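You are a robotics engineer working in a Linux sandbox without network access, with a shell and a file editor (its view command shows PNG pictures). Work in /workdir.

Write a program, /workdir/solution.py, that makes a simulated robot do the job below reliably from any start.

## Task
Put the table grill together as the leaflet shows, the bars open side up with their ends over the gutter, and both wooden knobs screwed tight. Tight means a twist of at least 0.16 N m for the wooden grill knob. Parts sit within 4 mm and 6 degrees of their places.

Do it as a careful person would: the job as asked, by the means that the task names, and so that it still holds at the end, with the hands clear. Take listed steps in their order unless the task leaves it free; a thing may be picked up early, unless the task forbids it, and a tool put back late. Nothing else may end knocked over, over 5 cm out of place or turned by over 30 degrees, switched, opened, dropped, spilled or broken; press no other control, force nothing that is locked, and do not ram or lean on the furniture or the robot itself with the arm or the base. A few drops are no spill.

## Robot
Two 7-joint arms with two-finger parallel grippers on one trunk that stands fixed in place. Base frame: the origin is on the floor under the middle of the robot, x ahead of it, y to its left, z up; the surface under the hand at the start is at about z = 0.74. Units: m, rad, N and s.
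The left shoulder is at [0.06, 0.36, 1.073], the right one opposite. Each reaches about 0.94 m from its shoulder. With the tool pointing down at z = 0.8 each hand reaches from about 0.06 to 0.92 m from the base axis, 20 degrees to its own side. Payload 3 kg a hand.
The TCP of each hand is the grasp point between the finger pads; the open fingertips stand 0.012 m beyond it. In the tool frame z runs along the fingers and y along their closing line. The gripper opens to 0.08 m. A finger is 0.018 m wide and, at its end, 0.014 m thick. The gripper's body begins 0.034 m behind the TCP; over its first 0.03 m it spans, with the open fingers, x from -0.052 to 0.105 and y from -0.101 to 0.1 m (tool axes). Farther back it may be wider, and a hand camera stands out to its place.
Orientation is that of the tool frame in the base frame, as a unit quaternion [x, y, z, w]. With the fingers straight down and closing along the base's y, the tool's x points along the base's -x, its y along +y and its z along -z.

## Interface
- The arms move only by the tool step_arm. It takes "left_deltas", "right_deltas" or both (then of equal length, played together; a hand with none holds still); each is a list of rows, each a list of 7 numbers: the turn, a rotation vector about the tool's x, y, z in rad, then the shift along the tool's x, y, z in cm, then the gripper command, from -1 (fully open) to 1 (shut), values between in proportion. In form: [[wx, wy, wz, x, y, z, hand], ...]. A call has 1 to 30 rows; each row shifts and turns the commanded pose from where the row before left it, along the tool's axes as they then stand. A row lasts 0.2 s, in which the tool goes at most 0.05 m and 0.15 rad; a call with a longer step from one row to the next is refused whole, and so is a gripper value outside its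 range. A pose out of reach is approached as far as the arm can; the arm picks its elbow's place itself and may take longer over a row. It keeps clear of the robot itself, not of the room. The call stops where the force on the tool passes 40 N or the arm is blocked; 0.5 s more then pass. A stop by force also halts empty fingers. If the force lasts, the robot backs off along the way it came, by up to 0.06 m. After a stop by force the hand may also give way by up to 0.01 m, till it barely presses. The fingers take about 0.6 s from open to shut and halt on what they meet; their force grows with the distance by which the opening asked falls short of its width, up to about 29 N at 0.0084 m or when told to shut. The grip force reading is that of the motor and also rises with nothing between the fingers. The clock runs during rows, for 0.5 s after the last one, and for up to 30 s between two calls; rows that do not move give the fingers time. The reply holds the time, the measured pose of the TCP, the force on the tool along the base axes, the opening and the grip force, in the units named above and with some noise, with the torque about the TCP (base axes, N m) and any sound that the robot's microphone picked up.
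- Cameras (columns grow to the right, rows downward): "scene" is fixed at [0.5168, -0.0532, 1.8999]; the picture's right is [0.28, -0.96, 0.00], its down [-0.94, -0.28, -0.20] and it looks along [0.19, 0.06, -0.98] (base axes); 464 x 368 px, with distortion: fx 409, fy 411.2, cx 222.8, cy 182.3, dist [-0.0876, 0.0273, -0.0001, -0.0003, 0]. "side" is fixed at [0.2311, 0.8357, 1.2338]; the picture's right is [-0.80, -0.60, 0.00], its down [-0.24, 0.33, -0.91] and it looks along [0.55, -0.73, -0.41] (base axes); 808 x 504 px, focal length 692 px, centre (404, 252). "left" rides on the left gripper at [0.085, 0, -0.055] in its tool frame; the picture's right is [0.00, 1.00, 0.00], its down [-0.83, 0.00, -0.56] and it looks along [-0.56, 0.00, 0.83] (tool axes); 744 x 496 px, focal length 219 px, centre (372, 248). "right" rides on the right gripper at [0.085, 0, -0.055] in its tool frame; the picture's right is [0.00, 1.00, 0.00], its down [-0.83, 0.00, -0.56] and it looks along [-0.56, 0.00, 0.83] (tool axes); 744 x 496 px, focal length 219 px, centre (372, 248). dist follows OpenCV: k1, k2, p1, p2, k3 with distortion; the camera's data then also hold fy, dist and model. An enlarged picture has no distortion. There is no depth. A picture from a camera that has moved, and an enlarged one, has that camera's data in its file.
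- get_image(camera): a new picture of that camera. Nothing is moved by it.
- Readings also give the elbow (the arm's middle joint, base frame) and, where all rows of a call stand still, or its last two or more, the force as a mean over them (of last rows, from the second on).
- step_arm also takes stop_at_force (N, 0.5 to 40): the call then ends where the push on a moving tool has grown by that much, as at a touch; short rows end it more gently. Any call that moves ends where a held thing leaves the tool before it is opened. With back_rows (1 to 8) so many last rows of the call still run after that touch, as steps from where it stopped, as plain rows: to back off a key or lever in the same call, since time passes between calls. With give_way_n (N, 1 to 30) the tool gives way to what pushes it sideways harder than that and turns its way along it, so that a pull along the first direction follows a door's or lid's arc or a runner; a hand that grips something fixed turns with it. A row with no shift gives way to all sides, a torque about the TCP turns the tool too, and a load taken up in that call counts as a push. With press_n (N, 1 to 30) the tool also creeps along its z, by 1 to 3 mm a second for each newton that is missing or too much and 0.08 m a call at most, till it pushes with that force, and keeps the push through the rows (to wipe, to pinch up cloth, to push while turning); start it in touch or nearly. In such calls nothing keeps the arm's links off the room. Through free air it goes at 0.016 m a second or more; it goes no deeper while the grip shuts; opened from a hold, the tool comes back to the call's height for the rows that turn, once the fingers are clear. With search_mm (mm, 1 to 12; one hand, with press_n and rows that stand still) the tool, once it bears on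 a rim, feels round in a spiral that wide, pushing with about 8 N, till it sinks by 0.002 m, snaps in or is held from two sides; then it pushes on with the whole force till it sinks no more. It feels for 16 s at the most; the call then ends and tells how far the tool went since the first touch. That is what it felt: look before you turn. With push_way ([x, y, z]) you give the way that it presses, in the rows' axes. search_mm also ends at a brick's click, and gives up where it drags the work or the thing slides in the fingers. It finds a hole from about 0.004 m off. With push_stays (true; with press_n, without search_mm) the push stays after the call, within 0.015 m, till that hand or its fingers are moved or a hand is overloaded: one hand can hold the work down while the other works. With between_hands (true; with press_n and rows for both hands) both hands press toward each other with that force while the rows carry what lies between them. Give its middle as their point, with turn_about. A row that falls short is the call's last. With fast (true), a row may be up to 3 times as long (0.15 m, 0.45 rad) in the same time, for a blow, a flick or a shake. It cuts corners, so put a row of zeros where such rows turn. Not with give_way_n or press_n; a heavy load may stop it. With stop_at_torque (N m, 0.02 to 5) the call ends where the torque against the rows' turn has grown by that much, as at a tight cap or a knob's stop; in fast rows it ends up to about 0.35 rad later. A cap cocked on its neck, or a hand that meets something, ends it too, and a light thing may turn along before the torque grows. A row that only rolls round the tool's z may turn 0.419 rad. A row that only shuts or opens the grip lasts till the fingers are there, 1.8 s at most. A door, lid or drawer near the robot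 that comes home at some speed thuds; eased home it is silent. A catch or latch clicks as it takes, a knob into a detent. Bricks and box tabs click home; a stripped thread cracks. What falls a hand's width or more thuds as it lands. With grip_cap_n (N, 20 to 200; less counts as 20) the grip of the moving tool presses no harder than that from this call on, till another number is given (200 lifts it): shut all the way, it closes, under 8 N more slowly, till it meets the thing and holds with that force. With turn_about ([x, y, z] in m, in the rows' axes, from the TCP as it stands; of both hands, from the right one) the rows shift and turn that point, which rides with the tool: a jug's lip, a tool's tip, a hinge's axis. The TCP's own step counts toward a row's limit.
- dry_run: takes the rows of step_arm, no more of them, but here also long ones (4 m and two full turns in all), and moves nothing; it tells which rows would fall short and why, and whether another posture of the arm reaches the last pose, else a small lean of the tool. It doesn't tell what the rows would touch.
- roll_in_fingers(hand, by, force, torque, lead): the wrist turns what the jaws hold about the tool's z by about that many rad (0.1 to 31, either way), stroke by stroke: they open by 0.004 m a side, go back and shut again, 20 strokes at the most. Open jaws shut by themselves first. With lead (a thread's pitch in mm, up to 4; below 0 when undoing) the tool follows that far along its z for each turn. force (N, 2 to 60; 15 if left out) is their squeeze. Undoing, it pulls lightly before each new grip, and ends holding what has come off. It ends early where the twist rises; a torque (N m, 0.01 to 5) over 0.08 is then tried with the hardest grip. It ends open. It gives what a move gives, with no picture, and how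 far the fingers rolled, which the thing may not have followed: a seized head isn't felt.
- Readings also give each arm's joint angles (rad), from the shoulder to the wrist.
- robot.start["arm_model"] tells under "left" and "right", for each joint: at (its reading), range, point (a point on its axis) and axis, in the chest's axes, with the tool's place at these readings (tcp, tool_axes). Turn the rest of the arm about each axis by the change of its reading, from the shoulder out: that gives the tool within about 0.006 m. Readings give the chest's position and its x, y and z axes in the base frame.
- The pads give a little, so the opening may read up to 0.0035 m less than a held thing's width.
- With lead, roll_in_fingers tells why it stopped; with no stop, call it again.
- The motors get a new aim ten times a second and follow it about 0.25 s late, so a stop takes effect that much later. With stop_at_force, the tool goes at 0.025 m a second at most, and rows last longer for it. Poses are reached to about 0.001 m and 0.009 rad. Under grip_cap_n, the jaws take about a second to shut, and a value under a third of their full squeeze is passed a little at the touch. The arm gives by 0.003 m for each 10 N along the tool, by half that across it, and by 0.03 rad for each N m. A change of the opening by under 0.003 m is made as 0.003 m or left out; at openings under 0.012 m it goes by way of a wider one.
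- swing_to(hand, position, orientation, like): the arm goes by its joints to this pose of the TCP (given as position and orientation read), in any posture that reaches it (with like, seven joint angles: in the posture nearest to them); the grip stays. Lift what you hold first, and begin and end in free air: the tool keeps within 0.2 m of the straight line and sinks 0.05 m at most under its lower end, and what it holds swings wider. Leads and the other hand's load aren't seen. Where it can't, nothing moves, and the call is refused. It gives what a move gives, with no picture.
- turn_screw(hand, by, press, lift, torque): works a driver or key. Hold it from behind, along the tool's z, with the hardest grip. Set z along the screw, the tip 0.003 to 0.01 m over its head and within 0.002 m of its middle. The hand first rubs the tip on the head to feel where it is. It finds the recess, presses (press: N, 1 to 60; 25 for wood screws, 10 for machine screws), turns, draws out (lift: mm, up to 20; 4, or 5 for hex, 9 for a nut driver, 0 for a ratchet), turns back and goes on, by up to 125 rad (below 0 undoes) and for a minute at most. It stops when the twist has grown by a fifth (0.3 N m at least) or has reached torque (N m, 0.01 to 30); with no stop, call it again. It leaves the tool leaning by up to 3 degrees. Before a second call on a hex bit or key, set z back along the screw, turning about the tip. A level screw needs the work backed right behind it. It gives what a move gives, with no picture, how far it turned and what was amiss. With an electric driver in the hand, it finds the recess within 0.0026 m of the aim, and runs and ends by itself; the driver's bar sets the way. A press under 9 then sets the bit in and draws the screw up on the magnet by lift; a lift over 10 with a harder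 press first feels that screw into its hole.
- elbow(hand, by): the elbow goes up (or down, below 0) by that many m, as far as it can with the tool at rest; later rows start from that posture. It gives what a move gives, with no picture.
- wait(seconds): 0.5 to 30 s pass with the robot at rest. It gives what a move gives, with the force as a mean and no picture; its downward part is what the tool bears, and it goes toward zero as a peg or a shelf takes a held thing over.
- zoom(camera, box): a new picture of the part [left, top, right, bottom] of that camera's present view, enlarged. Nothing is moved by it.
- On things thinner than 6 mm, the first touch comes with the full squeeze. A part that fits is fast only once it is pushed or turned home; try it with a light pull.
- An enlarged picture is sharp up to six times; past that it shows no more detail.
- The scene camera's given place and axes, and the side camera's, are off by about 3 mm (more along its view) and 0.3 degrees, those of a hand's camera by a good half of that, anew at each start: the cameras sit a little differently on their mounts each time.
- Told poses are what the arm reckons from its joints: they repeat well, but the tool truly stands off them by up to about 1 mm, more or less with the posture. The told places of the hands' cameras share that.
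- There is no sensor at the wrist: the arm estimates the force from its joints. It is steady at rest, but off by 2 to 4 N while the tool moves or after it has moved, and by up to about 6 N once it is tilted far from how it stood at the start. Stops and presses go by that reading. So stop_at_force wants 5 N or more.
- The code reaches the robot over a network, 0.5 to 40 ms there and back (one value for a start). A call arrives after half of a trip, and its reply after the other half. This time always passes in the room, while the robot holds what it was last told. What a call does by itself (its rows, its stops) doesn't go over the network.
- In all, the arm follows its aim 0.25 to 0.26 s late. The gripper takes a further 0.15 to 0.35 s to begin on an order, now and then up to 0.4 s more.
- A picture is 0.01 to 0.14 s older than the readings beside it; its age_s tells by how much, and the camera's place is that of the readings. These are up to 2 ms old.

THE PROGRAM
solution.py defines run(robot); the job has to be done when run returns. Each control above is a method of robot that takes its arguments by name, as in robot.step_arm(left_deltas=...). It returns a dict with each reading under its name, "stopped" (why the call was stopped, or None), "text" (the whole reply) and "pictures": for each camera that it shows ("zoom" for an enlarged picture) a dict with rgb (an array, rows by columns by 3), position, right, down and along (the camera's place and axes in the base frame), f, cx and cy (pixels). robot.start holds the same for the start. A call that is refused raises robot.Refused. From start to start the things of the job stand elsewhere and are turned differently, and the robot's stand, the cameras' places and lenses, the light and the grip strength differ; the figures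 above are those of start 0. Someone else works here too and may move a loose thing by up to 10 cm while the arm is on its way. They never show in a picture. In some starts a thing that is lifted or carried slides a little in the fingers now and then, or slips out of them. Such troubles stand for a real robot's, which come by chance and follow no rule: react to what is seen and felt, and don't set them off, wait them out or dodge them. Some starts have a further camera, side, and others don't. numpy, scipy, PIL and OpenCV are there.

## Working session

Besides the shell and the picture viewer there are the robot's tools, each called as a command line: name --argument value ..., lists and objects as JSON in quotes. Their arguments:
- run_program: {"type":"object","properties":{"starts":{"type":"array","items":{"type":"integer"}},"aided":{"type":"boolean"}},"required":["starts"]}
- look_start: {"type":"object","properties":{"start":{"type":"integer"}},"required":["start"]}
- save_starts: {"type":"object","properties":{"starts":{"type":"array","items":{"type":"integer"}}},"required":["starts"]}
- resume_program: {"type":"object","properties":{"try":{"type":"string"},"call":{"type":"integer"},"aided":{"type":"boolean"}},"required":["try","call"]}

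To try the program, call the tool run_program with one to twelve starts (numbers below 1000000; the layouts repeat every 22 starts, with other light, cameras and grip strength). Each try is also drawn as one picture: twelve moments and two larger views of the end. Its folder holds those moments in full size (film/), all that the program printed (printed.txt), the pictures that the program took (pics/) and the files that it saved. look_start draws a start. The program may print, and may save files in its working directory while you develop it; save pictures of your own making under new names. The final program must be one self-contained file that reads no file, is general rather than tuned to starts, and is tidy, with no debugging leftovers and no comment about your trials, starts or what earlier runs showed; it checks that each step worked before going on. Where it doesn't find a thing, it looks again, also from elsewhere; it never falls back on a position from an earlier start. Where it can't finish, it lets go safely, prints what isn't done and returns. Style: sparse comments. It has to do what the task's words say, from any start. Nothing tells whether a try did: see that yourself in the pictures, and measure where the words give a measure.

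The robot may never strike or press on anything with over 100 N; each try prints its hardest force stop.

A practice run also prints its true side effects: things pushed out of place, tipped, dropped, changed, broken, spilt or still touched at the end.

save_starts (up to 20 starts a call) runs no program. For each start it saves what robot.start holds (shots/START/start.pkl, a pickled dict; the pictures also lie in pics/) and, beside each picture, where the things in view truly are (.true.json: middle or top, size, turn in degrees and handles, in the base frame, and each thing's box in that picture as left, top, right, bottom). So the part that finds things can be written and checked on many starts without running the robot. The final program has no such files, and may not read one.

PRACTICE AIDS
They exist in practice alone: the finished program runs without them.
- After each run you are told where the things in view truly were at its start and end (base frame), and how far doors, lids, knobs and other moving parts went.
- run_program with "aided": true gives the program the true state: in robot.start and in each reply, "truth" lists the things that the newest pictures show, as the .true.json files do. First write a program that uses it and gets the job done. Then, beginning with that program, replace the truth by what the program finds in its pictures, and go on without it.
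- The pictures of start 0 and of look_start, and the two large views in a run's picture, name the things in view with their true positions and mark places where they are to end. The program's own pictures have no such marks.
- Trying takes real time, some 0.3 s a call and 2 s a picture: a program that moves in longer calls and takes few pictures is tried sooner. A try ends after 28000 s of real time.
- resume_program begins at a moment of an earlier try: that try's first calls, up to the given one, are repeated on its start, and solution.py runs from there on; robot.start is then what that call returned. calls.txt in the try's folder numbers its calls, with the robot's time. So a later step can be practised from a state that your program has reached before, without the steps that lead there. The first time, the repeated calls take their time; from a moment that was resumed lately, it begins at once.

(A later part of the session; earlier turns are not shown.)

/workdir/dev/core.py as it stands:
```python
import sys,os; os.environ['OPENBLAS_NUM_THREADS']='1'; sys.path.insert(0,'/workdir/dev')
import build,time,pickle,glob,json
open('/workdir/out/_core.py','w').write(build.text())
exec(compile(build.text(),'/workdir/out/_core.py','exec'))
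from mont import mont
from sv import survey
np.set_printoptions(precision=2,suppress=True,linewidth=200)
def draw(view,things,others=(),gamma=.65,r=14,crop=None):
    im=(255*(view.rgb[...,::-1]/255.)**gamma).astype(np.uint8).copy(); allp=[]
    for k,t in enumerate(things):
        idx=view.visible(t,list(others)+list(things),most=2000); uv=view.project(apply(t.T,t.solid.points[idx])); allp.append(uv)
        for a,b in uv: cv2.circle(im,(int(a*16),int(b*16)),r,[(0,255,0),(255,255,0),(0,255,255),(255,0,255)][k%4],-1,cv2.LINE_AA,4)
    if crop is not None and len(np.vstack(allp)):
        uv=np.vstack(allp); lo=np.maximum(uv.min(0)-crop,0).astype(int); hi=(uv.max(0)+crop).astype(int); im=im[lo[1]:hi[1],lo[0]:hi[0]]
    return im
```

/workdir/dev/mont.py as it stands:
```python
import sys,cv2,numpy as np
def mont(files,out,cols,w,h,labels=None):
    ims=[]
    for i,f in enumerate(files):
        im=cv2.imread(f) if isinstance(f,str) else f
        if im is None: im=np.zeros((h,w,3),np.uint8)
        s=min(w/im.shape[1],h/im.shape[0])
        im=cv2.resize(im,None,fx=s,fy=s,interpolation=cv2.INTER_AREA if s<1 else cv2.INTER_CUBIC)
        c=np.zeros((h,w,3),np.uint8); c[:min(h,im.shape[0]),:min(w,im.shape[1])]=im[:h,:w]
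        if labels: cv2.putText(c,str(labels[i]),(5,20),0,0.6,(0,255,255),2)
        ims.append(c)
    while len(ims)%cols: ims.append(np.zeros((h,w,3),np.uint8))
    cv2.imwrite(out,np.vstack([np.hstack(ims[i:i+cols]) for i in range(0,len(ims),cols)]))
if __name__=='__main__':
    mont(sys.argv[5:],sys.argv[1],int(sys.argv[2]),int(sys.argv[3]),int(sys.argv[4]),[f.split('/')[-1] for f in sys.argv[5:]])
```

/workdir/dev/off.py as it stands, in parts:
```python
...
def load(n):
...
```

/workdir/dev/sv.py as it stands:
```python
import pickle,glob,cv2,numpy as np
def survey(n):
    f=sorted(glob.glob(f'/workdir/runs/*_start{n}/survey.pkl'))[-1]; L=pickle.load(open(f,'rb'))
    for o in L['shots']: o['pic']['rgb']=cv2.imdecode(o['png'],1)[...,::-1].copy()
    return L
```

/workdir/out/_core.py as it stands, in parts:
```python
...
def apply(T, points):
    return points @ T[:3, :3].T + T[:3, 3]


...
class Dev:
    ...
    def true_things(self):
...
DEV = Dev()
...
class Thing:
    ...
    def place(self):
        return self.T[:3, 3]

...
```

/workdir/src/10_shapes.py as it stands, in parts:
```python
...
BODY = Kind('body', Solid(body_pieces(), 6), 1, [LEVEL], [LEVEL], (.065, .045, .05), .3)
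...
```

```bash
cd /workdir/src; cat 50_plan.py
```

```text
# ---------------------------------------------------------------- grasps and plans

class Grasp:
    """The tool's pose in a part's frame, what the jaws span there, and how much it is to be avoided.

    gaps are the ways to come down on the part: the room left beside it for the one finger and the other.
    Shutting may turn the part, into the grasp that this one becomes or, where that is open, by an unknown roll.
    """

    def __init__(self, T, width, cost, gaps):
        self.T, self.width, self.cost, self.gaps = T, width, cost, gaps
        self.wide = width + 2 * max(map(min, gaps))
        self.release = max(12, width + 4)
        self.becomes, self.rolls = self, False


SNUG = [(1.5, 1.5), (2.5, 2.5), (4, 4), (7, 7)]
LOPSIDED = SNUG + [pair[::way] for pair in ((1.5, 2.5), (1.5, 4.5), (2.5, 32.5)) for way in (1, -1)]


def grasps(kind, width, tip, cost=0, pitches=(0, 6, 12, 20, 28), side=LEVEL, gaps=SNUG):
    """Grasps from above with the fingertips at that point, once the part is turned by side."""
    found = []
    for flip, pitch, sign in itertools.product((0, 180), pitches, (-1, 1)):
        T = inv(side) @ tool_down(np.add(tip, (0, 0, pitch / 12)), flip, sign * pitch) @ shift(z=-12)
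        if not any(np.allclose(twin @ T, grasp.T) for twin in kind.twins for grasp in found):
            found.append(Grasp(T, width, cost + pitch / 12, gaps))
    return found


def pinches(kind, width, y, z, openings):
    """Grasps on an upright sheet of a long part: at its middle or, at need, off it."""
    gaps = [((opening - width) / 2,) * 2 for opening in openings]
    return grasps(kind, width, (0, y, z), gaps=gaps) + [
        grasp for x in (-42, 42) for grasp in grasps(kind, width, (x, y, z), 4, (0, 15), gaps=gaps)]


def righting(kind, width, y, z):
    """Pinches on the sheet of a part that leans over, which set it upright as they shut."""
    found = []
    for side in (turn('x', 25), turn('x', 45)):
        sheet = apply(side, box([0], (y - width / 2, y + width / 2), (z, kind.solid.high[2])))[:, 1]
        tip = np.array([0, sheet.mean(), bottom(kind.solid, side) + z - kind.solid.low[2]])
        for grasp in grasps(kind, np.ptp(sheet), tip, 2, (0, 12, 24), side, [(3, 3)]):
            grasp.becomes = Grasp(shift(*(0, y, z) - tip) @ side @ grasp.T, width, 0, [(3, 3)])
            found.append(grasp)
    return found


def across(kind, rolls, offsets):
    """Grasps over the whole width of a part that has rolled over, for passing it to the other hand."""
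    found = []
    for side, x in itertools.product((turn('x', roll) for roll in rolls), offsets):
        corners = apply(side, kind.solid.corners)
        low, high = corners.min(0), corners.max(0)
        tip = x, (low[1] + high[1]) / 2, max(low[2] + .5, high[2] - 18)
        found += grasps(kind, high[1] - low[1], tip, 4 + abs(x) / 40, (0, 20), side)
    for grasp in found:
        grasp.rolls = kind is not BRICK
    return found


AXIAL = grasps(KNOB, 32, (0, 0, 2), 0, (0,), turn('y', -90))[0]
GRASPS = {
    BODY: [grasp for sign in (-1, 1) for side, tips in ((LEVEL, box(range(-105, 106, 35), [86.5], [53])),
                                                        (turn('z', 90), box((-42, 42), [141.5], [66])))
           for tip in tips for grasp in grasps(BODY, 3, tip * (1, sign, 1), 0, (0, 12, 24), side, [(8.5, 8.5)])]
    + [grasp for u in (-162, 162) for grasp in grasps(BODY, 40, (u, 0, 51), 2, (0, 12))],
    BRICK: [grasp for z, cost in ((-2.5, 0), (2, .5), (4.5, 2)) for grasp in grasps(BRICK, 45, (0, 0, z), cost, gaps=LOPSIDED)],
    BEARER: pinches(BEARER, 4, 0, 2.5, (12, 18)),
    GUTTER: pinches(GUTTER, 2.4, 13.5, -2, (8, 12)),
    BAR: pinches(BAR, 2, 10.9, 1.6, (8,)),
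    # A lying knob taken aslant from its head's side can be stood on its stud by the same hand.
    KNOB: ([Grasp(tool_down((12, 0, 2), 0, -pitch), 32, cost, SNUG) for pitch, cost in ((45, 0), (40, .3), (35, .6))]
           + grasps(KNOB, 24, (-17, 0, -12), 0, (0, 15)) + grasps(KNOB, 32, (11, 0, -12), 0, (0, 15))
           + grasps(KNOB, 52, (0, 0, -10), 2, (0,), turn('z', 90)) + [AXIAL]
           + grasps(KNOB, 24, (0, 0, 8), 1, (0, 30), turn('y', 90))),
}
RESCUES = {
    BRICK: across(BRICK, [90], (0, 30)),
    BEARER: righting(BEARER, 4, 0, 2.5) + across(BEARER, (70, 90, 110), (0, -42, 42)),
    GUTTER: righting(GUTTER, 2.4, 13.5, -2) + across(GUTTER, (70, 90, 110, 180), (0, -25, 25)),
    BAR: righting(BAR, 2, 10.9, 1.6) + across(BAR, range(60, 181, 20), (0, -35, 35)),
}


class Slot:
    """A part's place in the body's frame."""

    def __init__(self, kind, T):
        self.kind, self.T = kind, T
        # Where a wall is too near for the fingers, a brick is set on one edge and let go leaning.
        leans = (0, 5, -5, 8, -8, 11, -11) if kind is BRICK else (0,)
        edges = [shift(0, -22.5 * np.sign(lean), -12.5) for lean in leans]
        self.releases = [T @ edge @ turn('x', lean) @ inv(edge) for lean, edge in zip(leans, edges)]

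        walls = box((.35 * T[0, 3], .83 * T[0, 3]) if kind is KNOB else (-145, 145), (-90, 90), (20, 82))
        self.surroundings = np.r_[apply(T, kind.solid.corners), apply(raised(T, 40), kind.solid.corners), walls]
        self.slack = 11 if kind is KNOB else 4.5
        self.hops = [(0, 0)] + [(size * u, size * v) for size in (1, 1.8) for u, v in ((1, 0), (-1, 0), (0, 1), (0, -1))]

    def nearest(self, thing, body):
        """Of the part's like poses in this place, the one nearest to the thing's."""
        return min((self.T @ twin for twin in self.kind.twins), key=lambda T: gap(body.T @ T, thing.T)[1])

    def miss(self, thing, body):
        """How far, and by what angle, the thing is off this place."""
        between = inv(body.T @ self.nearest(thing, body)) @ thing.T
        if self.kind is KNOB:
            return norm(between[:3, 3]), np.degrees(np.arccos(min(1, between[0, 0])))
        step = step_between(LEVEL, between)
        # A bar's roll shows poorly, and its notches leave it none.
        return norm(step[:3]), np.degrees(norm(step[3:] * (.5 if self.kind is BAR else 1, 1, 1)))

    def offside(self, thing, body):
        """How far the ends of a part that is still held are from where they can drop into place."""
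        ends = box((thing.solid.low[0], thing.solid.high[0]), [0], [0])
        off = apply(thing.T, ends) - apply(body.T @ self.nearest(thing, body), ends)
        return max(norm(off[:, :2], axis=1).max() - 1.5 - 2 * (self.kind is BRICK), off[:, 2].max() - self.slack,
                   np.ptp(off[:, 2]) - 3 if self.kind is not KNOB else 0)

    def holds(self, thing, body):
        """Whether the part sits here; a knob need only be on its stud."""
        far, angle = self.miss(thing, body)
        return far < 12 and angle < 12 if self.kind is KNOB else far < 3.3 and angle < 4.8


STEPS = [
    [Slot(BRICK, shift(u, 0, 32.5) @ turn('z', 90)) for u in (-94.5, 94.5)],
    [Slot(BRICK, shift(u, 0, 32.5) @ turn('z', 90)) for u in (-31.5, 31.5)],
    [Slot(BEARER, shift(0, v, z)) for v, z in ((72, 77), (-72, 71))],
    [Slot(GUTTER, shift(0, -103.5, 57))],
    [Slot(BAR, shift(u, -6.4, 87.4) @ turn('z', 90) @ turn('y', -2.4)) for u in range(-105, 106, 42)],
    [Slot(KNOB, shift(u, 0, EAR_TOP + 26) @ turn('y', -90)) for u in (-STUD_U, STUD_U)],
]


def hand_room(T, opening, things, floor):
    """The clearance of the hand, and of the space that its jaws shut on, from the things, the floor and the table's back."""
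    solid = hand_solid(opening)
    corners = apply(T, solid.corners)
    heights = corners[:, 2] - np.where(solid.corners[:, 2] > -10, floor - 1.5, TABLE + 18)
    room = clearance(solid, T, things, min(6, heights.min(), 945 - corners[:, 0].max()))
    return clearance(jaw_space(opening), T, things, room) if room > -.3 and opening > 20 else room


def tightness(room):
    return np.inf if room < -.3 else 3 / max(room, .7) - .5 + 4 * max(0, .7 - room)


def first(items):
    return items[0]


def pose_cost(arm, T):
    return arm.strain(T) + 6 * abs(T[2, 1]) if T[2, 2] < -.54 else np.inf


def overhang(T, ground):
    """How far the palm reaches beyond the ground that the parts stood on, where there may be taller things."""
    return max(0, (apply(T, box([0], (-101, 101), [-34]))[:, :2] @ ground[:, :2].T + ground[:, 2]).max())


def take_cost(arm, thing, grasp, things, ground):
    """The cost of taking a thing so, and the tool's pose and opening to do it with."""
    best, base = (np.inf, None, None), pose_cost(arm, thing.T @ grasp.T) + grasp.cost
    if base < np.inf:
        others = [other for other in things if other is not thing]
        floor = bottom(thing.solid, thing.T)
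        for a, b in grasp.gaps[::-1]:
            T, opening = thing.T @ grasp.T @ shift(y=(a - b) / 2), grasp.width + a + b
            cost = base + abs(a - b) / 40 + overhang(T, ground) / (8 if thing.kind is BRICK else 80)
            if cost + tightness(min(a, b) + .5) < best[0]:
                cost += tightness(min(hand_room(T, opening, others, floor), min(a, b) + .5))
                best = min(best, (cost, T, opening), key=first)
    return best


def give_cost(arm, slot, body, grasp, things):
    """The cost of leaving a part in that slot, and the tool's pose for it."""
    best = np.inf, None
    tools = [body.T @ release @ twin @ grasp.T for release in slot.releases for twin in slot.kind.twins]
    for cost, T in sorted(((pose_cost(arm, T), T) for T in tools), key=first):
        for drop in (0, 1.5, 3):
            if cost + drop / 2 < best[0]:
                room = hand_room(raised(T, drop), grasp.release - 2, things, TABLE)
                best = min(best, (cost + drop / 2 + tightness(room), raised(T, drop)), key=first)
    return best


def meeting(tools, ceiling, body):
    """The cost and pose of a part in free air in which each arm reaches its tool pose in the part's frame."""
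    left, right = (tools[arm][:3, 2] for arm in sorted(tools, key=lambda arm: -arm.side))
    level = pose(axes=Rotation.align_vectors([0, 1, 0], right - left)[0].as_matrix())
    options = []
    for yaw, lean, roll in itertools.product((0, -25, 25), (0, -25, 25), range(0, 360, 30)):
        R = turn('z', yaw) @ turn('x', lean) @ turn('y', roll) @ level
        if max((R @ T)[2, 2] for T in tools.values()) < .2:
            low = min(bottom(hand_solid(50), R @ T) for T in tools.values())
            for place in ((660, 250), (660, -250), (640, 180), (640, -180), (660, 0)):
                M = shift(*place, ceiling + 20 - low) @ R
                cost = sum(max(arm.strain(M @ T), arm.strain(M @ T @ shift(z=-70))) for arm, T in tools.items())
                over = (abs(apply(inv(body.T), M[:3, 3])[:2]) < (200, 140)).all()
                options.append((cost + (M[2, 3] - TABLE) / 80 + over, M))
    return min(options + [(np.inf, None)], key=first)


class Route:
    """How a part gets into a slot: straight, or passed from hand to hand where its grasp won't do."""

    def __init__(self, job, slot):
        self.job, self.slot, self.kind, self.known = job, slot, slot.kind, {}

    def onward(self, arm, held, passes):
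        """The cost from that hold on, and the other hand's (twin, grasp) if the part has to be passed."""
        if (arm, held, passes) not in self.known:
            if passes == 0:
                step = give_cost(arm, self.slot, self.job.body, held, self.job.things)[0], None
            else:
                step = self.onward(arm, held, 0)
                step = step if step[0] < np.inf else self.passing(arm, held, passes)
            self.known[arm, held, passes] = step
        return self.known[arm, held, passes]

    def passing(self, arm, held, passes):
        other, options = self.job.rig.other(arm), []
        for grasp in GRASPS[self.kind]:
            cost = self.onward(other, grasp, passes - 1)[0] + grasp.cost + 5
            for twin in self.kind.twins[::6 if self.kind is KNOB else 1]:
                T = twin @ grasp.T
                if cost < np.inf and T[:3, 2] @ held.T[:3, 2] < .4:
                    room = clearance(hand_solid(grasp.wide), T, [Hand(held.wide, held.T)], 12)
                    options.append((cost + tightness(room / 2 - 2) - .5 * T[:3, 2] @ held.T[:3, 2], twin, grasp))
        for cost, twin, grasp in sorted(options, key=first)[:4]:
            if cost < np.inf:
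                cost += meeting({arm: held.T, other: twin @ grasp.T}, self.job.ceiling, self.job.body)[0]
            if cost < np.inf:
                return cost, (twin, grasp)
        return np.inf, None

    def takes(self, things):
        """Each way to take one of the things: (cost, arm, thing, twin, grasp)."""
        job = self.job
        for thing, arm in itertools.product(things, job.rig.arms):
            way, lying = norm(thing.place - job.body.place) / 300, thing.T
            others = [other for other in job.things if other is not thing]
            usable = list(itertools.product(self.kind.twins, GRASPS[self.kind]))
            if thing.tipped:
                usable += [(twin, grasp) for twin, grasp in itertools.product(self.kind.twins, RESCUES[self.kind])
                           if abs((lying @ twin @ grasp.T)[2, 1]) < .27]
            for twin, grasp in usable:
                cost = take_cost(arm, Thing(self.kind, lying @ twin), grasp, others, job.ground)[0]
                if cost < np.inf:
                    yield cost + way + job.misgiving(thing, lying @ twin @ grasp.T), arm, thing, twin, grasp

    def best_take(self, things):
        takes = sorted(self.takes(things), key=first)
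        for passes in range(3):
            best = np.inf, None
            for cost, arm, thing, twin, grasp in takes:
                if cost + 5 * passes < best[0]:
                    cost += self.onward(arm, grasp.becomes, passes)[0]
                    best = min(best, (cost, (arm, thing, twin, grasp)), key=first)
            if best[1]:
                break
        return best

    def best_shove(self, things, limit):
        """A short slide that makes one of the things cheaper to take than limit: (arm, tool pose, shift)."""
        job, best = self.job, (limit, None)
        for thing, length, angle in itertools.product(things * (self.kind is not BEARER), (15, 35, 65), range(0, 360, 45)):
            lying, others = thing.T, [other for other in job.things if other is not thing]
            move = length * turn('z', heading(lying[:3, 0]) + angle)[:3, 0]
            way = [shift(*share * move) @ lying for share in (0, .25, .5, .75, 1)]
            rooms = [clearance(thing.solid, T, others, 3) for T in way]
            if bottom(thing.solid, lying) < TABLE + 4:
                rooms = [min(room, job.room.around(apply(T, thing.solid.spots)).min()) for room, T in zip(rooms, way)]
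            if min(rooms) > rooms[0] - 1:
                thing.T = way[-1]
                cost, thing.T = self.best_take([thing])[0] + 1 + length / 12, lying
                if cost < best[0]:
                    strain, arm, T = fingertip_on(job.rig.arms, thing, move, others, job.ground)
                    best = min(best, (cost + strain / 10, (arm, T, move)), key=first)
        DEV.log('shove', limit, best[0], best[1] and (best[1][0].name, best[1][1][:3].T.ravel(), best[1][2]))  # DEV
        return best[1]


def fingertip_on(arms, thing, move, others, ground):
    """The cost, arm and tool pose for pressing on the middle of a thing, in order to slide it by move."""
    points = apply(thing.T, thing.solid.points)
    top = points[np.argsort(norm(points[:, :2] - thing.place[:2], axis=1))[:len(points) // 3], 2].max()
    options = []
    for arm, yaw, pitch in itertools.product(arms, range(0, 360, 30), (0, -15, 15, -30, 30)):
        T = tool_down((*thing.place[:2], top + abs(pitch) / 7), yaw, pitch) @ shift(z=-12)
        cost = abs(pitch) / 12 + max(pose_cost(arm, end) + overhang(end, ground) / 8 for end in (T, shift(*move) @ T))
        if cost < np.inf:
            cost += tightness(min(hand_room(end, 2, others, TABLE) for end in (T, shift(*move) @ T)))
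        options.append((cost, arm, T))
    return min(options, key=first)


def resting_place(arm, things, room):
    """The tool's pose for setting its load down: where it was taken, or else on the nearest free spot."""
    load, spots = arm.load, grid((580, -560), (860, 560), 20, TABLE)
    spots = spots[room.around(spots) > 20]
    spots = spots[np.argsort(norm(spots - load.place, axis=1))]
    places = (shift(*spot) @ turn('z', yaw) @ rest for rest in load.kind.rests for spot in spots for yaw in range(0, 360, 30))
    for P in itertools.chain([load.origin], places):
        T = P @ inv(arm.in_hand)
        free = P is load.origin or room.around(apply(P, load.solid.spots[:100])).min() > 8
        if (free and pose_cost(arm, T) < 6 and clearance(load.solid, P, things, 25) > (24 if P is not load.origin else 0)
                and hand_room(T, arm.grasp.release, things, bottom(load.solid, P)) > -.3):
            return T
    raise Trouble(f'there is nowhere to put the {load.kind.name} down')


def footing(places, yaw, room, parts):
    """For the body at each of those places: how far its feet are from any edge, and it from any part."""
    axes = turn('z', yaw)[:3, :3]
    feet = room.around(places[:, None] + box((-128, 128), (-73, 73), [0]) @ axes.T).min(1) - 11
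    points = np.vstack([apply(part.T, part.solid.points[::12]) for part in parts] + [np.zeros(3)])
    local = abs((points[None] - places[:, None]) @ axes)[..., :2]
    sizes = np.where(points[:, 2:] > TABLE + 42, (192, 123), (143, 88))
    return np.minimum(feet, (local - sizes).max(2).min(1))


def station(arms, body, room, parts):
    """The pose of the body in which the hands reach all its places and it hinders the taking of no part."""
    left, right = arms
    points = np.vstack([apply(part.T, part.solid.points[::12]) for part in parts] + [np.zeros(3)])
    holds = {part: [T for twin in part.kind.twins for grasp in GRASPS[part.kind]
                    for T in [part.T @ twin @ grasp.T] if T[2, 2] < -.96][::2] for part in parts}

    def spare(arm, T, point, yaw=0, pitch=0):
        return arm.posture(tool_down(apply(T, np.array(point)), yaw, pitch))[0]

    def awkwardness(T):
        reach = [spare(left, T, (u, 0, 100), 0, 6) for u in (-110, 110)]
        reach += [max(spare(arm, T, (u, 0, 110)) for arm in arms) for u in (-STUD_U, STUD_U)]
        if any(part.kind in (BRICK, BEARER, GUTTER) for part in parts):
            reach += [spare(right, T, (0, v, 90), 90, pitch) for v, pitch in ((72, 0), (-72, 0), (-118, 12))]
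            reach += [spare(right, T, (u, 0, 45), 0, 6) for u in (-110, 110)]
        stand = footing(T[None, :3, 3], heading(T[:3, 0]), room, parts)[0]
        ears = (abs(apply(inv(T), points)[:, :2]) - (192, 20)).max(1).min()
        way, angle = gap(body.T, T)
        return (np.exp((16 - min(reach)) / 8) + np.exp((16 - stand) / 8) + np.exp((12 - ears) / 8)
                + way / 400 + angle / 150 + 1.5 * (T is not body.T))

    def hindrance(part, T):
        rooms = []
        for hold in holds[part]:
            rooms.append(clearance(hand_solid(30), hold, [Thing(BODY, T)], 10))
            if rooms[-1] == 10:
                break
        return min(4, np.exp((6 - max(rooms + [0])) / 3))

    poses = [shift(x, y, body.place[2]) @ turn('z', yaw)
             for x in range(610, 711, 10) for y in range(-160, 121, 10) for yaw in (-90, 90)
             if abs(wrap(yaw - heading(body.T[:3, 0]))) < 110]
    best = np.inf, body.T
    for cost, T in sorted(((awkwardness(T), T) for T in poses + [body.T]), key=first):
        if cost < best[0]:
            best = min(best, (cost + sum(hindrance(part, T) - hindrance(part, shift(z=-1000)) for part in parts), T), key=first)
    return best[1]


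def body_way(body, goal, room, parts):
    """Poses that slide the body to the goal, in each as near to it as there is room for."""
    yaw, angle = heading(body.T[:3, 0]), wrap(heading(goal[:3, 0]) - heading(body.T[:3, 0]))
    way, places = [body.T], grid((600, -200), (820, 200), 6, body.place[2])
    for turned in np.arange(0, angle, np.copysign(15, angle))[:-1]:
        stand = np.minimum(*(footing(places, yaw + turned + a, room, parts) for a in (0, np.copysign(10, angle))))
        cost = np.exp((16 - stand) / 6) + norm(places - goal[:3, 3], axis=1) / 40
        way.append(shift(*places[np.argmin(cost + norm(places - way[-1][:3, 3], axis=1) / 100)]) @ turn('z', yaw + turned))
    return way + [goal]


def sampled(way, length, angle):
    """Poses along the way, at most that far apart, with its corners rounded and its ends eased."""
    steps = []
    for A, B in zip(way, way[1:]):
        count = int(np.divide(gap(A, B), (length, angle)).max()) + 1
        steps += [step_between(A, B) / count] * count
    window = np.hanning(int(12 / angle) + 3)[1:-1]
    steps = np.transpose([np.convolve(column, window / window.sum()) for column in np.transpose(steps)])
    return list(itertools.accumulate(steps, nudged, initial=way[0]))[1:]


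def wall_grips(arms, way, things):
    """A grasp on the body's walls for each hand, with which both can follow the way."""
    poses, options = way[:1] + sampled(way, 80, 30), []
    for arm in arms:
        options.append([])
        for grasp in GRASPS[BODY]:
            strains = [arm.strain(T @ grasp.T) for T in poses]
            rolls = [arm.posture(T @ grasp.T)[2] for T in poses]
            if max(strains) < np.inf and abs(np.diff(rolls)).max() < 90:
                cost = max(strains) + grasp.cost + tightness(hand_room(way[0] @ grasp.T, grasp.wide, things, TABLE))
                options[-1].append((cost, grasp))
    pairs = []
    for (a, left), (b, right) in itertools.product(*options):
        apart = norm(left.T[:3, 3] - right.T[:3, 3])
        abreast = min((T @ left.T)[1, 3] - (T @ right.T)[1, 3] for T in poses)
        offset = norm(left.T[:2, 3] + right.T[:2, 3]) / 2
        if apart > 150 and abreast > 60 and a + b < np.inf:
            pairs.append((a + b + offset / 60 + 150 / abreast, left, right))
    for _, left, right in sorted(pairs, key=first):
        if clearance(hand_solid(20), left.T, [Hand(20, right.T)], 40) > 35:
            return dict(zip(arms, (left, right)))
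    return {}


class Hand:
    def __init__(self, opening, T):
        self.solid, self.T = hand_solid(opening), T
```

```bash
cd /workdir/src; cat 30_robot.py; cd ..; grep -E "gutter" runs/018_start12/log.txt | head -20; cat dev/pk.py dev/t_find.py dev/build.py
```

```text
# ---------------------------------------------------------------- arms and cameras

class Trouble(Exception):
    """A step went wrong, so that the things have to be looked at anew."""


def tool_down(place, yaw=0, pitch=0):
    """At yaw 0 the hand's camera is toward the robot; pitch swings the fingertips away from it."""
    return shift(*place) @ turn('z', yaw) @ turn('y', 180 - pitch)


def rigid(place, axes):
    return pose(1000 * np.array(place), Rotation.from_matrix(axes).as_matrix())


def eased(count):
    return (1 - np.cos(np.arange(1, count + 1) * np.pi / count)) / 2


class Camera:
    def __init__(self, name, picture):
        self.name, self.lens = name, picture
        self.size = np.array(picture['rgb'].shape[1::-1])
        self.told = self.told_pose(picture)
        self.fix, self.white = np.eye(4), np.zeros(2, np.float32)

    @staticmethod
    def told_pose(picture):
        return rigid(picture['position'], np.c_[picture['right'], picture['down'], picture['along']])

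    def pixels(self, T, points):
        lens, local = self.lens, apply(inv(T), points)
        local[:, 2] = np.maximum(local[:, 2], .2 * norm(local, axis=1))
        matrix = np.array([[lens['f'], 0, lens['cx']], [0, lens.get('fy', lens['f']), lens['cy']], [0, 0, 1]])
        distortion = np.array(lens.get('dist', np.zeros(5)), float)
        return cv2.projectPoints(local, np.zeros(3), np.zeros(3), matrix, distortion)[0][:, 0]


class Arm:
    UPPER, FORE, WRIST_OFFSET, TOOL = 326.6, 392.8, 88, 207

    def __init__(self, name, start):
        model = start['arm_model'][name]
        chest = rigid(start['chest position'], np.transpose(start['chest axes']))
        self.name, self.side = name, 1 if name == 'left' else -1
        self.shoulder = apply(chest, 1000 * np.array(model['point'][1]))
        self.rolls = np.sort(self.side * np.degrees(model['range'][6]))
        self.camera = Camera(name, start['pictures'][name])
        self.opening, self.parked, self.load, self.in_hand, self.grasp = 80, False, None, None, None
        self.read(start)
        self.mount = inv(self.T) @ self.camera.told

    def read(self, reply):
        def reading(key):
            return np.array(reply[f'{self.name}_{key}'])
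        self.width, self.squeeze = 1000 * reading('grip_width'), reading('finger_force')
        self.force, self.elbow = reading('contact_force'), 1000 * reading('elbow')
        self.joints = np.degrees(reading('joint angles'))  # DEV
        self.roll = self.side * np.degrees(reading('joint angles')[6])
        self.stand(pose(1000 * reading('position'), Rotation.from_quat(reading('orientation')).as_matrix()))

    def stand(self, T):
        self.T = T
        if self.load:
            self.load.T = T @ self.in_hand

    def holds(self, grasp):
        width, leeway = grasp.becomes.width, 5 * grasp.rolls
        return self.opening == 0 and max(.6, width - 4 - leeway) < self.width < width + 2.5 + leeway

    def take(self, thing, grasp):
        """The jaws centre and square what they shut on; for the rest it stays as it was seen."""
        slack = step_between(inv(grasp.T), inv(self.T) @ thing.T) * (1, 0, 1, 0, 1, 0)
        self.load, self.in_hand, self.grasp = thing, nudged(inv(grasp.becomes.T), slack), grasp.becomes

    def overhead(self, T):
        """A pose over that one from which the arm can swing freely."""
        out = (T[:3, 3] - self.shoulder) * (1, 1, 0)
        place = self.shoulder + unit(out) * min(norm(out), 720)
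        return pose((*place[:2], max(T[2, 3], SWING_HEIGHT)), T[:3, :3])

    def posture(self, T):
        """With the elbow up: the reach to spare, the forearm's twist and the tool's roll."""
        z = T[:3, 2]
        forearm = unit((T[:3, 3] - self.shoulder) * (1, 1, 0))
        for _ in range(4):
            out = unit(forearm - (forearm @ z) * z)
            arm = T[:3, 3] - self.TOOL * z - self.WRIST_OFFSET * out - self.shoulder
            length, level = norm(arm), unit(arm * (1, 1, 0))
            corner = np.arccos(min(1, (self.FORE ** 2 + length ** 2 - self.UPPER ** 2) / (2 * self.FORE * length)))
            dip = corner + .21 - np.arcsin(arm[2] / length)
            forearm = level * np.cos(dip) - UP * np.sin(dip)
        under = -level * np.sin(dip) - UP * np.cos(dip)
        twist = np.degrees(np.arctan2(z @ np.cross(forearm, under), z @ under))
        roll = np.degrees(np.arctan2(-out @ T[:3, 1], -out @ T[:3, 0]))
        return self.UPPER + self.FORE - length, twist, self.rolls.mean() + wrap(roll - self.rolls.mean())

    def strain(self, T):
        """How awkward that pose is; infinite where the arm cannot take it."""
        spare, twist, roll = self.posture(T)
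        room = min(roll - self.rolls[0], self.rolls[1] - roll)
        if spare < 6 or abs(twist) > 125 or room < 8:
            return np.inf
        return max(0, 25 - spare) / 10 + max(0, abs(twist) - 70) / 30 + max(0, 30 - room) / 15 + abs(roll) / 120

    def line(self, start, goal, speed=45):
        """Poses, one for each row, that turn the way round on which the wrist keeps off its stop."""
        quaternion = Rotation.from_matrix(goal[:3, :3] @ start[:3, :3].T).as_quat()
        swing = heading(goal[:3, 3] - self.shoulder) - heading(start[:3, 3] - self.shoulder)
        roll = self.posture(start)[2]
        natural = swing + self.posture(goal)[2] - (self.roll + wrap(roll - self.roll) if start is self.T else roll)
        yaw = wrap(2 * np.degrees(np.arctan2(quaternion[2], quaternion[3])))
        if abs(yaw) > 30:
            yaw = natural + wrap(yaw - natural)
        step = step_between(start, pose(goal[:3, 3], (turn('z', -yaw) @ goal)[:3, :3]))
        rows = max(norm(step[:3]) / speed, (norm(step[3:]) + np.radians(abs(yaw))) / .145)
        path = []
        for s in eased(int(np.ceil(1.58 * rows)) or 1):
            T = nudged(start, s * step)
            path.append(pose(T[:3, 3], (turn('z', s * yaw) @ T)[:3, :3]))
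        return path

    def through(self, goals, speed=45):
        return [T for start, goal in zip([self.T] + goals, goals) for T in self.line(start, goal, speed)]

    def rows(self, path):
        rows = []
        for A, B in zip([self.T] + path, path):
            step = inv(A) @ B
            turned = Rotation.from_matrix(step[:3, :3]).as_rotvec()
            rows.append(np.r_[turned, step[:3, 3] / 10, 1 - self.opening / 40].tolist())
        return rows

    def solids(self, camera):
        opening = 2 * round(self.width / 2)
        if camera is self.camera:
            return [(hand_solid(opening, False), self.T)]
        along = unit(apply(self.T, np.array([0, 0, -self.TOOL])) - self.elbow)
        across = unit(np.cross(UP, along))
        return [(hand_solid(opening), self.T), (FOREARM, pose(self.elbow, np.c_[across, np.cross(along, across), along]))]


class Rig:
    def __init__(self, robot):
        self.robot = robot
        self.arms = self.left, self.right = Arm('left', robot.start), Arm('right', robot.start)
        self.scene = Camera('scene', robot.start['pictures']['scene'])

    def other(self, arm):
        return self.right if arm is self.left else self.left

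    def call(self, control, **arguments):
        try:
            reply = getattr(self.robot, control)(**arguments)
        except self.robot.Refused as refusal:
            raise Trouble(f'{control} was refused: {refusal}')
        if 'left_position' in reply:
            for arm in self.arms:
                arm.read(reply)
        DEV.called(self, control, arguments, reply)  # DEV
        return reply

    def play(self, paths, **options):
        """Takes the hands along their paths together; tells why they were stopped, if they were."""
        count = max(map(len, paths.values()))
        paths = {arm: path + path[-1:] * (count - len(path)) for arm, path in paths.items()}
        for row in range(0, count, 30):
            rows = {f'{arm.name}_deltas': arm.rows(path[row:row + 30]) for arm, path in paths.items()}
            reply = self.call('step_arm', **rows, **options)
            if reply['stopped']:
                return reply['stopped']

    def reaches(self, arm, goals):
        path = arm.through(goals)
        rows = arm.rows(path[::-(len(path) // 30 + 1)][::-1])
        reply = self.call('dry_run', **{f'{arm.name}_deltas': rows})
        if 'fall short' in reply['text']: DEV.log('   dry', reply['text'][-400:], arm.joints)  # DEV
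        return 'fall short' not in reply['text']

    def swing(self, arm, T):
        """Goes by the joints, which puts the elbow up and unwinds the wrist; does nothing where that is refused."""
        _, twist, roll = arm.posture(T)
        like = (-arm.side * heading(T[:3, 3] - arm.shoulder), 10, 0, 110, -arm.side * twist, 60, arm.side * roll)
        try:
            reply = self.call('swing_to', hand=arm.name, position=(T[:3, 3] / 1000).tolist(), like=np.radians(like).tolist(),
                              orientation=Rotation.from_matrix(T[:3, :3]).as_quat().tolist())
        except Trouble as trouble:
            DEV.log('   swing', trouble)  # DEV
            return
        DEV.log('   swung', arm.name, gap(arm.T, T), arm.joints)  # DEV
        if reply['stopped']:
            raise Trouble(reply['stopped'])

    def move(self, ways, speed=45, within=6):
        """Takes each hand through its poses in free air, and corrects it till it is that near the last."""
        paths = {arm: arm.through(goals, speed) + goals[-1:] for arm, goals in ways.items()}
        for _ in range(3):
            stopped = self.play(paths)
            if stopped:
                raise Trouble(stopped)
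            misses = {arm: np.hypot(*np.multiply(gap(arm.T, goals[-1]), (1, 1.5))) for arm, goals in ways.items()}
            paths = {arm: arm.through(ways[arm][-1:]) + ways[arm][-1:] for arm in ways if misses[arm] > within}
            if not paths or max(misses.values()) > 30:
                break
        for arm in paths: misses[arm] > 6 and DEV.log('   missed', arm.name, step_between(ways[arm][-1], arm.T) * (1, 1, 1, 57, 57, 57), ways[arm][-1][:3].T.ravel(), arm.posture(ways[arm][-1]), arm.force, arm.joints, arm.elbow, self.call('dry_run', **{arm.name + '_deltas': arm.rows(ways[arm][-1:])})['text'][-300:])  # DEV
        if max(misses.values()) > 6:
            raise Trouble('a hand did not get to its place')

    def feel(self, arm, goal, force=6, speed=1.5):
        """A slow straight move that ends at a touch; tells how far it fell short."""
        step = step_between(arm.T, goal)
        count = int(max(norm(step[:3]) / speed, norm(step[3:]) / .02)) + 1
        self.play({arm: [nudged(arm.T, step * (k + 1) / count) for k in range(count)]}, stop_at_force=force)
        return (goal[:3, 3] - arm.T[:3, 3]) @ unit(step[:3])

    def grip(self, openings):
        for arm, opening in openings.items():
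            arm.opening = opening
        self.play({arm: [arm.T] for arm in openings})

    def zoom(self, camera, low, high):
        size = np.clip((high - low) / camera.size, 1 / 6, .999).max() * camera.size
        low = np.clip((low + high - size) / 2, 0, camera.size - size)
        picture = self.call('zoom', camera=camera.name, box=[*map(int, low), *map(int, low + size)])['pictures']['zoom']
        told = camera.told_pose(picture)
        for arm in self.arms:
            if arm.camera is camera:
                arm.stand(told @ inv(arm.mount))
        doubt = spread(.7, .08) if camera is self.scene else spread(.4, .1)
        return View(picture['rgb'], told @ camera.fix, picture['f'], np.array([picture['cx'], picture['cy']]) - .5,
                    doubt, camera, [solid for arm in self.arms for solid in arm.solids(camera)])

    def look(self, arm, points, border=10):
        """An enlarged view of those points from that hand, or from the scene camera if there is none."""
        camera = arm.camera if arm else self.scene
        pixels = camera.pixels((arm.T @ arm.mount if arm else camera.told) @ camera.fix, points)
        pixels = np.clip(pixels, 0, camera.size)
        return self.zoom(camera, pixels.min(0) - border, pixels.max(0) + border)

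    def mosaic(self, low, high, focal=1150):
        """The scene camera's view of that part of the table, put together from enlargements."""
        camera = self.scene
        pixels = camera.pixels(camera.told, grid(low, high, 20, TABLE + 20))
        pixels = pixels[((pixels > 0) & (pixels < camera.size)).all(1)]
        size = np.floor(camera.size * min(1, camera.lens['f'] / focal))
        counts = np.ceil((np.ptp(pixels, axis=0) - 6) / (size - 6)).astype(int)
        corners = pixels.min(0) + np.array(list(np.ndindex(*counts))) * (size - 6)
        return stitch([self.zoom(camera, corner, corner + size) for corner in corners
                       if ((pixels > corner + 3) & (pixels < corner + size - 3)).all(1).sum() > 8])

    def calibrate(self, arm):
        """Finds how the camera truly sits on the hand, from its view of the open fingers."""
        pads = Thing(FingerPads(), arm.T)
        view = self.look(arm, apply(arm.T, pads.solid.points), 18)
        view.T, view.hands, pads.T = arm.mount, [], np.eye(4)
        grope(pads, [view], spread(2, 0))
        view.T, view.doubt, pads.T = inv(pads.T) @ view.T, spread(2, .17), np.eye(4)
        fit({pads: spread(0, 0)}, [view])
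        if pads.match > .4:
            arm.camera.fix = inv(arm.mount) @ view.T
        DEV.log('pads', arm.name, pads.match, arm.camera.fix[:3, 3])  # DEV
[199 309s] == fill gutter [   0.  -103.5   57. ]
[205 319s]   seen gutter [ 728.  -341.9  762.3] yaw 0.2 pitch -1.0 roll -0.1 m 0.35 err[1.  0.1 0.3] 1
[207 321s]   seen gutter [ 727.7 -341.9  762.4] yaw 0.2 pitch -0.5 roll -0.3 m 0.48 err[0.7 0.1 0.4] 1
[216 333s]   held gutter [554.8 -66.5 829.5] yaw 89.9 pitch 0.3 roll 0.4 m 0.48 err[-0.2 -0.5  0.5] 0 slid [ 1.   0.3  0.3 -0.5 -0.5  0. ]
[221 341s]   held gutter [556.7 -65.4 798.9] yaw 90.0 pitch -0.5 roll 1.2 m 0.54 err[-0.3  0.6  0.9] 0 slid [-0.4  0.  -1.2 -0.9  0.4  0.4]
[225 345s]   left gutter [557.3 -66.  797.3] yaw 90.0 pitch -0.3 roll 1.1 m 0.46 err[0.3 0.  0.3] 0 miss (1.43 1.03) [-0.  -1.3  0.5]
[383 566s]   review gutter [557.  -65.8 796.7] yaw 90.1 pitch 0.1 roll 0.9 m 0.45 err[ 0.   0.2 -0.3] 0 (0.72 0.84) 0.43
[451 671s]   review gutter [557.  -65.8 796.8] yaw 90.1 pitch 0.0 roll 0.9 m 0.43 err[-0.   0.2 -0.2] 0 (0.73 0.77) 0.42
[479 724s]   review gutter [557.  -65.9 796.9] yaw 90.1 pitch 0.0 roll -0.1 m 0.46 err[-0.   0.1 -0.1] 0 (0.78 0.36) 0.45
[526 803s]   review gutter [556.8 -65.7 796.7] yaw 89.9 pitch 0.1 roll 1.2 m 0.45 err[-0.2  0.3 -0.3] 0 (0.84 0.99) 0.45
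[554 856s]   review gutter [556.8 -65.8 796.7] yaw 89.9 pitch 0.2 roll 1.1 m 0.46 err[-0.2  0.2 -0.3] 0 (0.81 0.90) 0.45
[601 932s]   review gutter [551.  -67.1 796.9] yaw 89.7 pitch 0.0 roll 0.2 m 0.46 err[ 0.  -0.1 -0.1] 0 (0.88 0.16) 0.43
[629 986s]   review gutter [551.  -67.  796.9] yaw 89.7 pitch -0.0 roll 0.1 m 0.45 err[ 0.  -0.  -0.1] 0 (0.79 0.16) 0.43
from core import *
KN={k.name:k for k in [BODY]+PARTS}
class Cam:
    def __init__(s,name,white): s.name=name; s.fix=np.eye(4); s.white=white
def lp(f):
    D=pickle.load(open(f,'rb')); views=[]
    for v in D['views']:
        hands=[(FOREARM if k==('arm',) else hand_solid(*k),T) for k,T in v['hands']]
        views.append(View(cv2.imdecode(v['png'],1),v['T'],v['focal'],v['centre'],v['doubt'],Cam(v['cam'],v['white']),hands))
    DEV.truth=D['truth']
    return views,[Thing(KN[k],T) for k,T in D['things']],[Thing(KN[k],T) for k,T in D['others']]
def crop(v,c,r,things,s=6,cols=((0,255,0),(0,0,255),(255,255,0))):
    p=v.project(np.array(c,float)); M=np.array([[s,0,-s*(p[0]-r)],[0,s,-s*(p[1]-r)]])
    im=cv2.warpAffine((255*(v.rgb[...,::-1]/255.)**.7).astype(np.uint8),M,(2*r*s,2*r*s),flags=cv2.INTER_CUBIC)
    for t,col in zip(things,cols):
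        for a,b in (v.project(apply(t.T,t.solid.points[v.visible(t,[],3000)]))-p+r)*s: cv2.circle(im,(int(a),int(b)),1,col,-1)
    return im
from pk import *
DEV.quiet=True; DEV.log=lambda *a: '-v' in sys.argv and print('   ',*map(DEV.fmt,a))
for f in [a for a in sys.argv[1:] if a[0]!='-']:
    V,T,O=lp(f); t0=time.time()
    known=[T[0]]+[t for t in T[1:] if (abs(apply(inv(T[0].T),t.place)[:2])<(180,120)).all() and t.place[2]>768]
    found=Search(V,known).run(()); tr=DEV.true_things()
    e=lambda t:min(norm(u.place-t.place) for u in tr if u.kind is t.kind)
    print(f[8:],'%.0fs'%(time.time()-t0),'|'.join('%s %s/%d %.2f e%.0f'%(k.name[:3],sum(e(t)<7 for t in found if t.kind is k),k.count,min([t.merit for t in found if t.kind is k and e(t)<7 and t not in known]+[9]),max([e(t) for t in found if t.kind is k]+[0])) for k in PARTS),[DEV.say(t) for t in found if t.tipped],flush=True)
import glob,sys,re
def text(dev=True,upto='99'):
    s=''.join(open(f).read() for f in sorted(glob.glob('/workdir/src/[0-9]*.py')) if f.split('/')[-1][:2]<=upto and (dev or 'dev' not in f.split('/')[-1]))
    if not dev: s=''.join(l for l in s.splitlines(True) if not l.rstrip().endswith('# DEV'))
    return s
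if __name__=='__main__':
    open('/workdir/solution.py','w').write(text('final' not in sys.argv))
```

```bash
cd /workdir/dev; cat core.py; cat > /tmp/ext.py <<'E'
from core import *
import json,glob
mx=[]
for f in sorted(glob.glob('/workdir/shots/*/pics/*scene*.true.json')+glob.glob('/workdir/shots/*/*scene*.true.json')):
    tr=json.load(open(f)); tr=tr if isinstance(tr,list) else tr.get('things',tr)
    DEV.truth=tr
    c=np.vstack([apply(t.T,t.solid.corners) for t in DEV.true_things()])
    mx.append((f.split('/')[3],*c.min(0)[:2].round(),*c.max(0)[:2].round()))
for m in mx: print(m)
E
cp /tmp/ext.py ext.py; python3 ext.py | head -50; ls /workdir/runs | tail -40
```

```text
import sys,os; os.environ['OPENBLAS_NUM_THREADS']='1'; sys.path.insert(0,'/workdir/dev')
import build,time,pickle,glob,json
open('/workdir/out/_core.py','w').write(build.text())
exec(compile(build.text(),'/workdir/out/_core.py','exec'))
from mont import mont
from sv import survey
np.set_printoptions(precision=2,suppress=True,linewidth=200)
def draw(view,things,others=(),gamma=.65,r=14,crop=None):
    im=(255*(view.rgb[...,::-1]/255.)**gamma).astype(np.uint8).copy(); allp=[]
    for k,t in enumerate(things):
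        idx=view.visible(t,list(others)+list(things),most=2000); uv=view.project(apply(t.T,t.solid.points[idx])); allp.append(uv)
        for a,b in uv: cv2.circle(im,(int(a*16),int(b*16)),r,[(0,255,0),(255,255,0),(0,255,255),(255,0,255)][k%4],-1,cv2.LINE_AA,4)
    if crop is not None and len(np.vstack(allp)):
        uv=np.vstack(allp); lo=np.maximum(uv.min(0)-crop,0).astype(int); hi=(uv.max(0)+crop).astype(int); im=im[lo[1]:hi[1],lo[0]:hi[0]]
    return im
('0', np.float64(555.0), np.float64(-436.0), np.float64(914.0), np.float64(507.0))
('1', np.float64(566.0), np.float64(-430.0), np.float64(954.0), np.float64(506.0))
('10', np.float64(641.0), np.float64(-480.0), np.float64(949.0), np.float64(465.0))
('11', np.float64(548.0), np.float64(-583.0), np.float64(933.0), np.float64(366.0))
('12', np.float64(546.0), np.float64(-482.0), np.float64(931.0), np.float64(474.0))
('13', np.float64(641.0), np.float64(-530.0), np.float64(943.0), np.float64(392.0))
('14', np.float64(577.0), np.float64(-430.0), np.float64(962.0), np.float64(501.0))
('15', np.float64(586.0), np.float64(-430.0), np.float64(893.0), np.float64(492.0))
('16', np.float64(520.0), np.float64(-580.0), np.float64(935.0), np.float64(356.0))
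('17', np.float64(584.0), np.float64(-483.0), np.float64(943.0), np.float64(442.0))
('18', np.float64(638.0), np.float64(-480.0), np.float64(965.0), np.float64(450.0))
('19', np.float64(542.0), np.float64(-384.0), np.float64(893.0), np.float64(542.0))
('2', np.float64(566.0), np.float64(-380.0), np.float64(914.0), np.float64(634.0))
('20', np.float64(549.0), np.float64(-538.0), np.float64(984.0), np.float64(414.0))
('21', np.float64(574.0), np.float64(-530.0), np.float64(939.0), np.float64(409.0))
('22', np.float64(555.0), np.float64(-436.0), np.float64(914.0), np.float64(507.0))
('23', np.float64(566.0), np.float64(-430.0), np.float64(954.0), np.float64(507.0))
('24', np.float64(566.0), np.float64(-380.0), np.float64(914.0), np.float64(634.0))
('25', np.float64(527.0), np.float64(-530.0), np.float64(918.0), np.float64(407.0))
('3', np.float64(527.0), np.float64(-530.0), np.float64(918.0), np.float64(407.0))
('4', np.float64(556.0), np.float64(-580.0), np.float64(899.0), np.float64(426.0))
('5', np.float64(539.0), np.float64(-530.0), np.float64(893.0), np.float64(392.0))
('6', np.float64(586.0), np.float64(-380.0), np.float64(889.0), np.float64(574.0))
('7', np.float64(606.0), np.float64(-430.0), np.float64(939.0), np.float64(505.0))
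('8', np.float64(576.0), np.float64(-530.0), np.float64(889.0), np.float64(394.0))
('9', np.float64(534.0), np.float64(-480.0), np.float64(919.0), np.float64(455.0))
012_start8
013_start0
013_start13
013_start15
013_start6
014_start0
014_start13
014_start15
014_start6
015_start0
015_start13
015_start18
015_start21
016_start0
016_start13
016_start15
016_start6
017_start1
017_start12
017_start14
017_start16
017_start17
017_start19
017_start2
017_start20
017_start3
017_start5
017_start7
017_start9
018_start12
018_start14
018_start24
018_start25
018_start26
018_start30
018_start32
018_start7
019_start24
020_start24
021_start12
```

```bash
cd /workdir/dev; cat > ext.py <<'E'
from core import *
import json,glob
for f in sorted(glob.glob('/workdir/shots/*/pics/*scene*.true.json')+glob.glob('/workdir/shots/*/*scene*.true.json')):
    tr=json.load(open(f)); tr=tr if isinstance(tr,list) else tr.get('things',tr)
    DEV.truth=tr
    T=DEV.true_things()[:]
    P=[t for t in T if t.kind is not BODY]
    m=max(P,key=lambda t:t.place[0]); c=max(T,key=lambda t:apply(t.T,t.solid.corners)[:,0].max())
    print(f.split('/')[3],m.kind.name,m.place.round(),c.kind.name,c.place.round(),int(apply(c.T,c.solid.corners)[:,0].max()), 'y', int(min(t.place[1] for t in P)), int(max(t.place[1] for t in P)), 'minx', int(min(t.place[0] for t in P)))
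E
python3 ext.py; ls /workdir/runs/021_start12/*.png
```

```text
0 brick [ 822. -349.  763.] bar [816. 495. 766.] 914 y -413 495 minx 637
1 brick [ 872. -344.  763.] bar [856. 340. 766.] 954 y -408 492 minx 660
10 brick [ 872. -394.  763.] bar [851. 443. 766.] 949 y -458 443 minx 670
11 brick [ 827. -556.  763.] body [ 740. -164.  740.] 932 y -560 344 minx 623
12 brick [ 799. -396.  763.] body [738.  58. 740.] 930 y -460 442 minx 581
13 brick [ 872. -444.  763.] bar [845. 380. 766.] 943 y -508 380 minx 669
14 brick [ 872. -344.  763.] body [769.  16. 740.] 961 y -408 484 minx 641
15 brick [ 822. -344.  763.] bar [795. 480. 766.] 893 y -408 480 minx 613
16 brick [ 896. -263.  752.] brick [ 896. -263.  752.] 935 y -558 342 minx 546
17 brick [ 872. -394.  763.] bar [845. 430. 766.] 943 y -458 430 minx 640
18 brick [ 872. -394.  763.] bar [866. 430. 766.] 964 y -458 430 minx 665
19 brick [ 813. -297.  763.] bar [795. 530. 766.] 893 y -360 530 minx 562
2 brick [ 822. -294.  763.] bar [816. 345. 766.] 914 y -358 536 minx 581
20 gutter [ 852. -380.  762.] gutter [ 852. -380.  762.] 984 y -515 380 minx 568
21 brick [ 872. -444.  763.] bearer [ 800. -305.  766.] 939 y -508 390 minx 635
22 brick [ 822. -349.  763.] bar [816. 495. 766.] 914 y -413 495 minx 637
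23 brick [ 872. -344.  763.] bar [856. 303. 766.] 954 y -408 493 minx 660
24 brick [ 822. -294.  763.] bar [816. 345. 766.] 914 y -358 536 minx 581
25 brick [ 822. -444.  763.] bar [819. 199. 766.] 917 y -508 388 minx 623
3 brick [ 822. -444.  763.] bar [819. 199. 766.] 917 y -508 388 minx 623
4 knob [828. 345. 767.] bar [801. 142. 766.] 899 y -558 345 minx 585
5 brick [ 822. -444.  763.] bar [795. 380. 766.] 893 y -508 380 minx 566
6 brick [ 822. -294.  763.] bearer [ 750. -155.  766.] 889 y -358 546 minx 614
7 brick [ 872. -344.  763.] bearer [ 800. -205.  766.] 939 y -408 491 minx 626
8 brick [ 822. -444.  763.] bearer [ 750. -305.  766.] 889 y -508 380 minx 624
9 brick [ 822. -394.  763.] body [726. -13. 740.] 918 y -458 436 minx 590
/workdir/runs/021_start12/film.png
/workdir/runs/021_start12/room.png
```

View /workdir/runs/021_start12/d125_survey.jpg

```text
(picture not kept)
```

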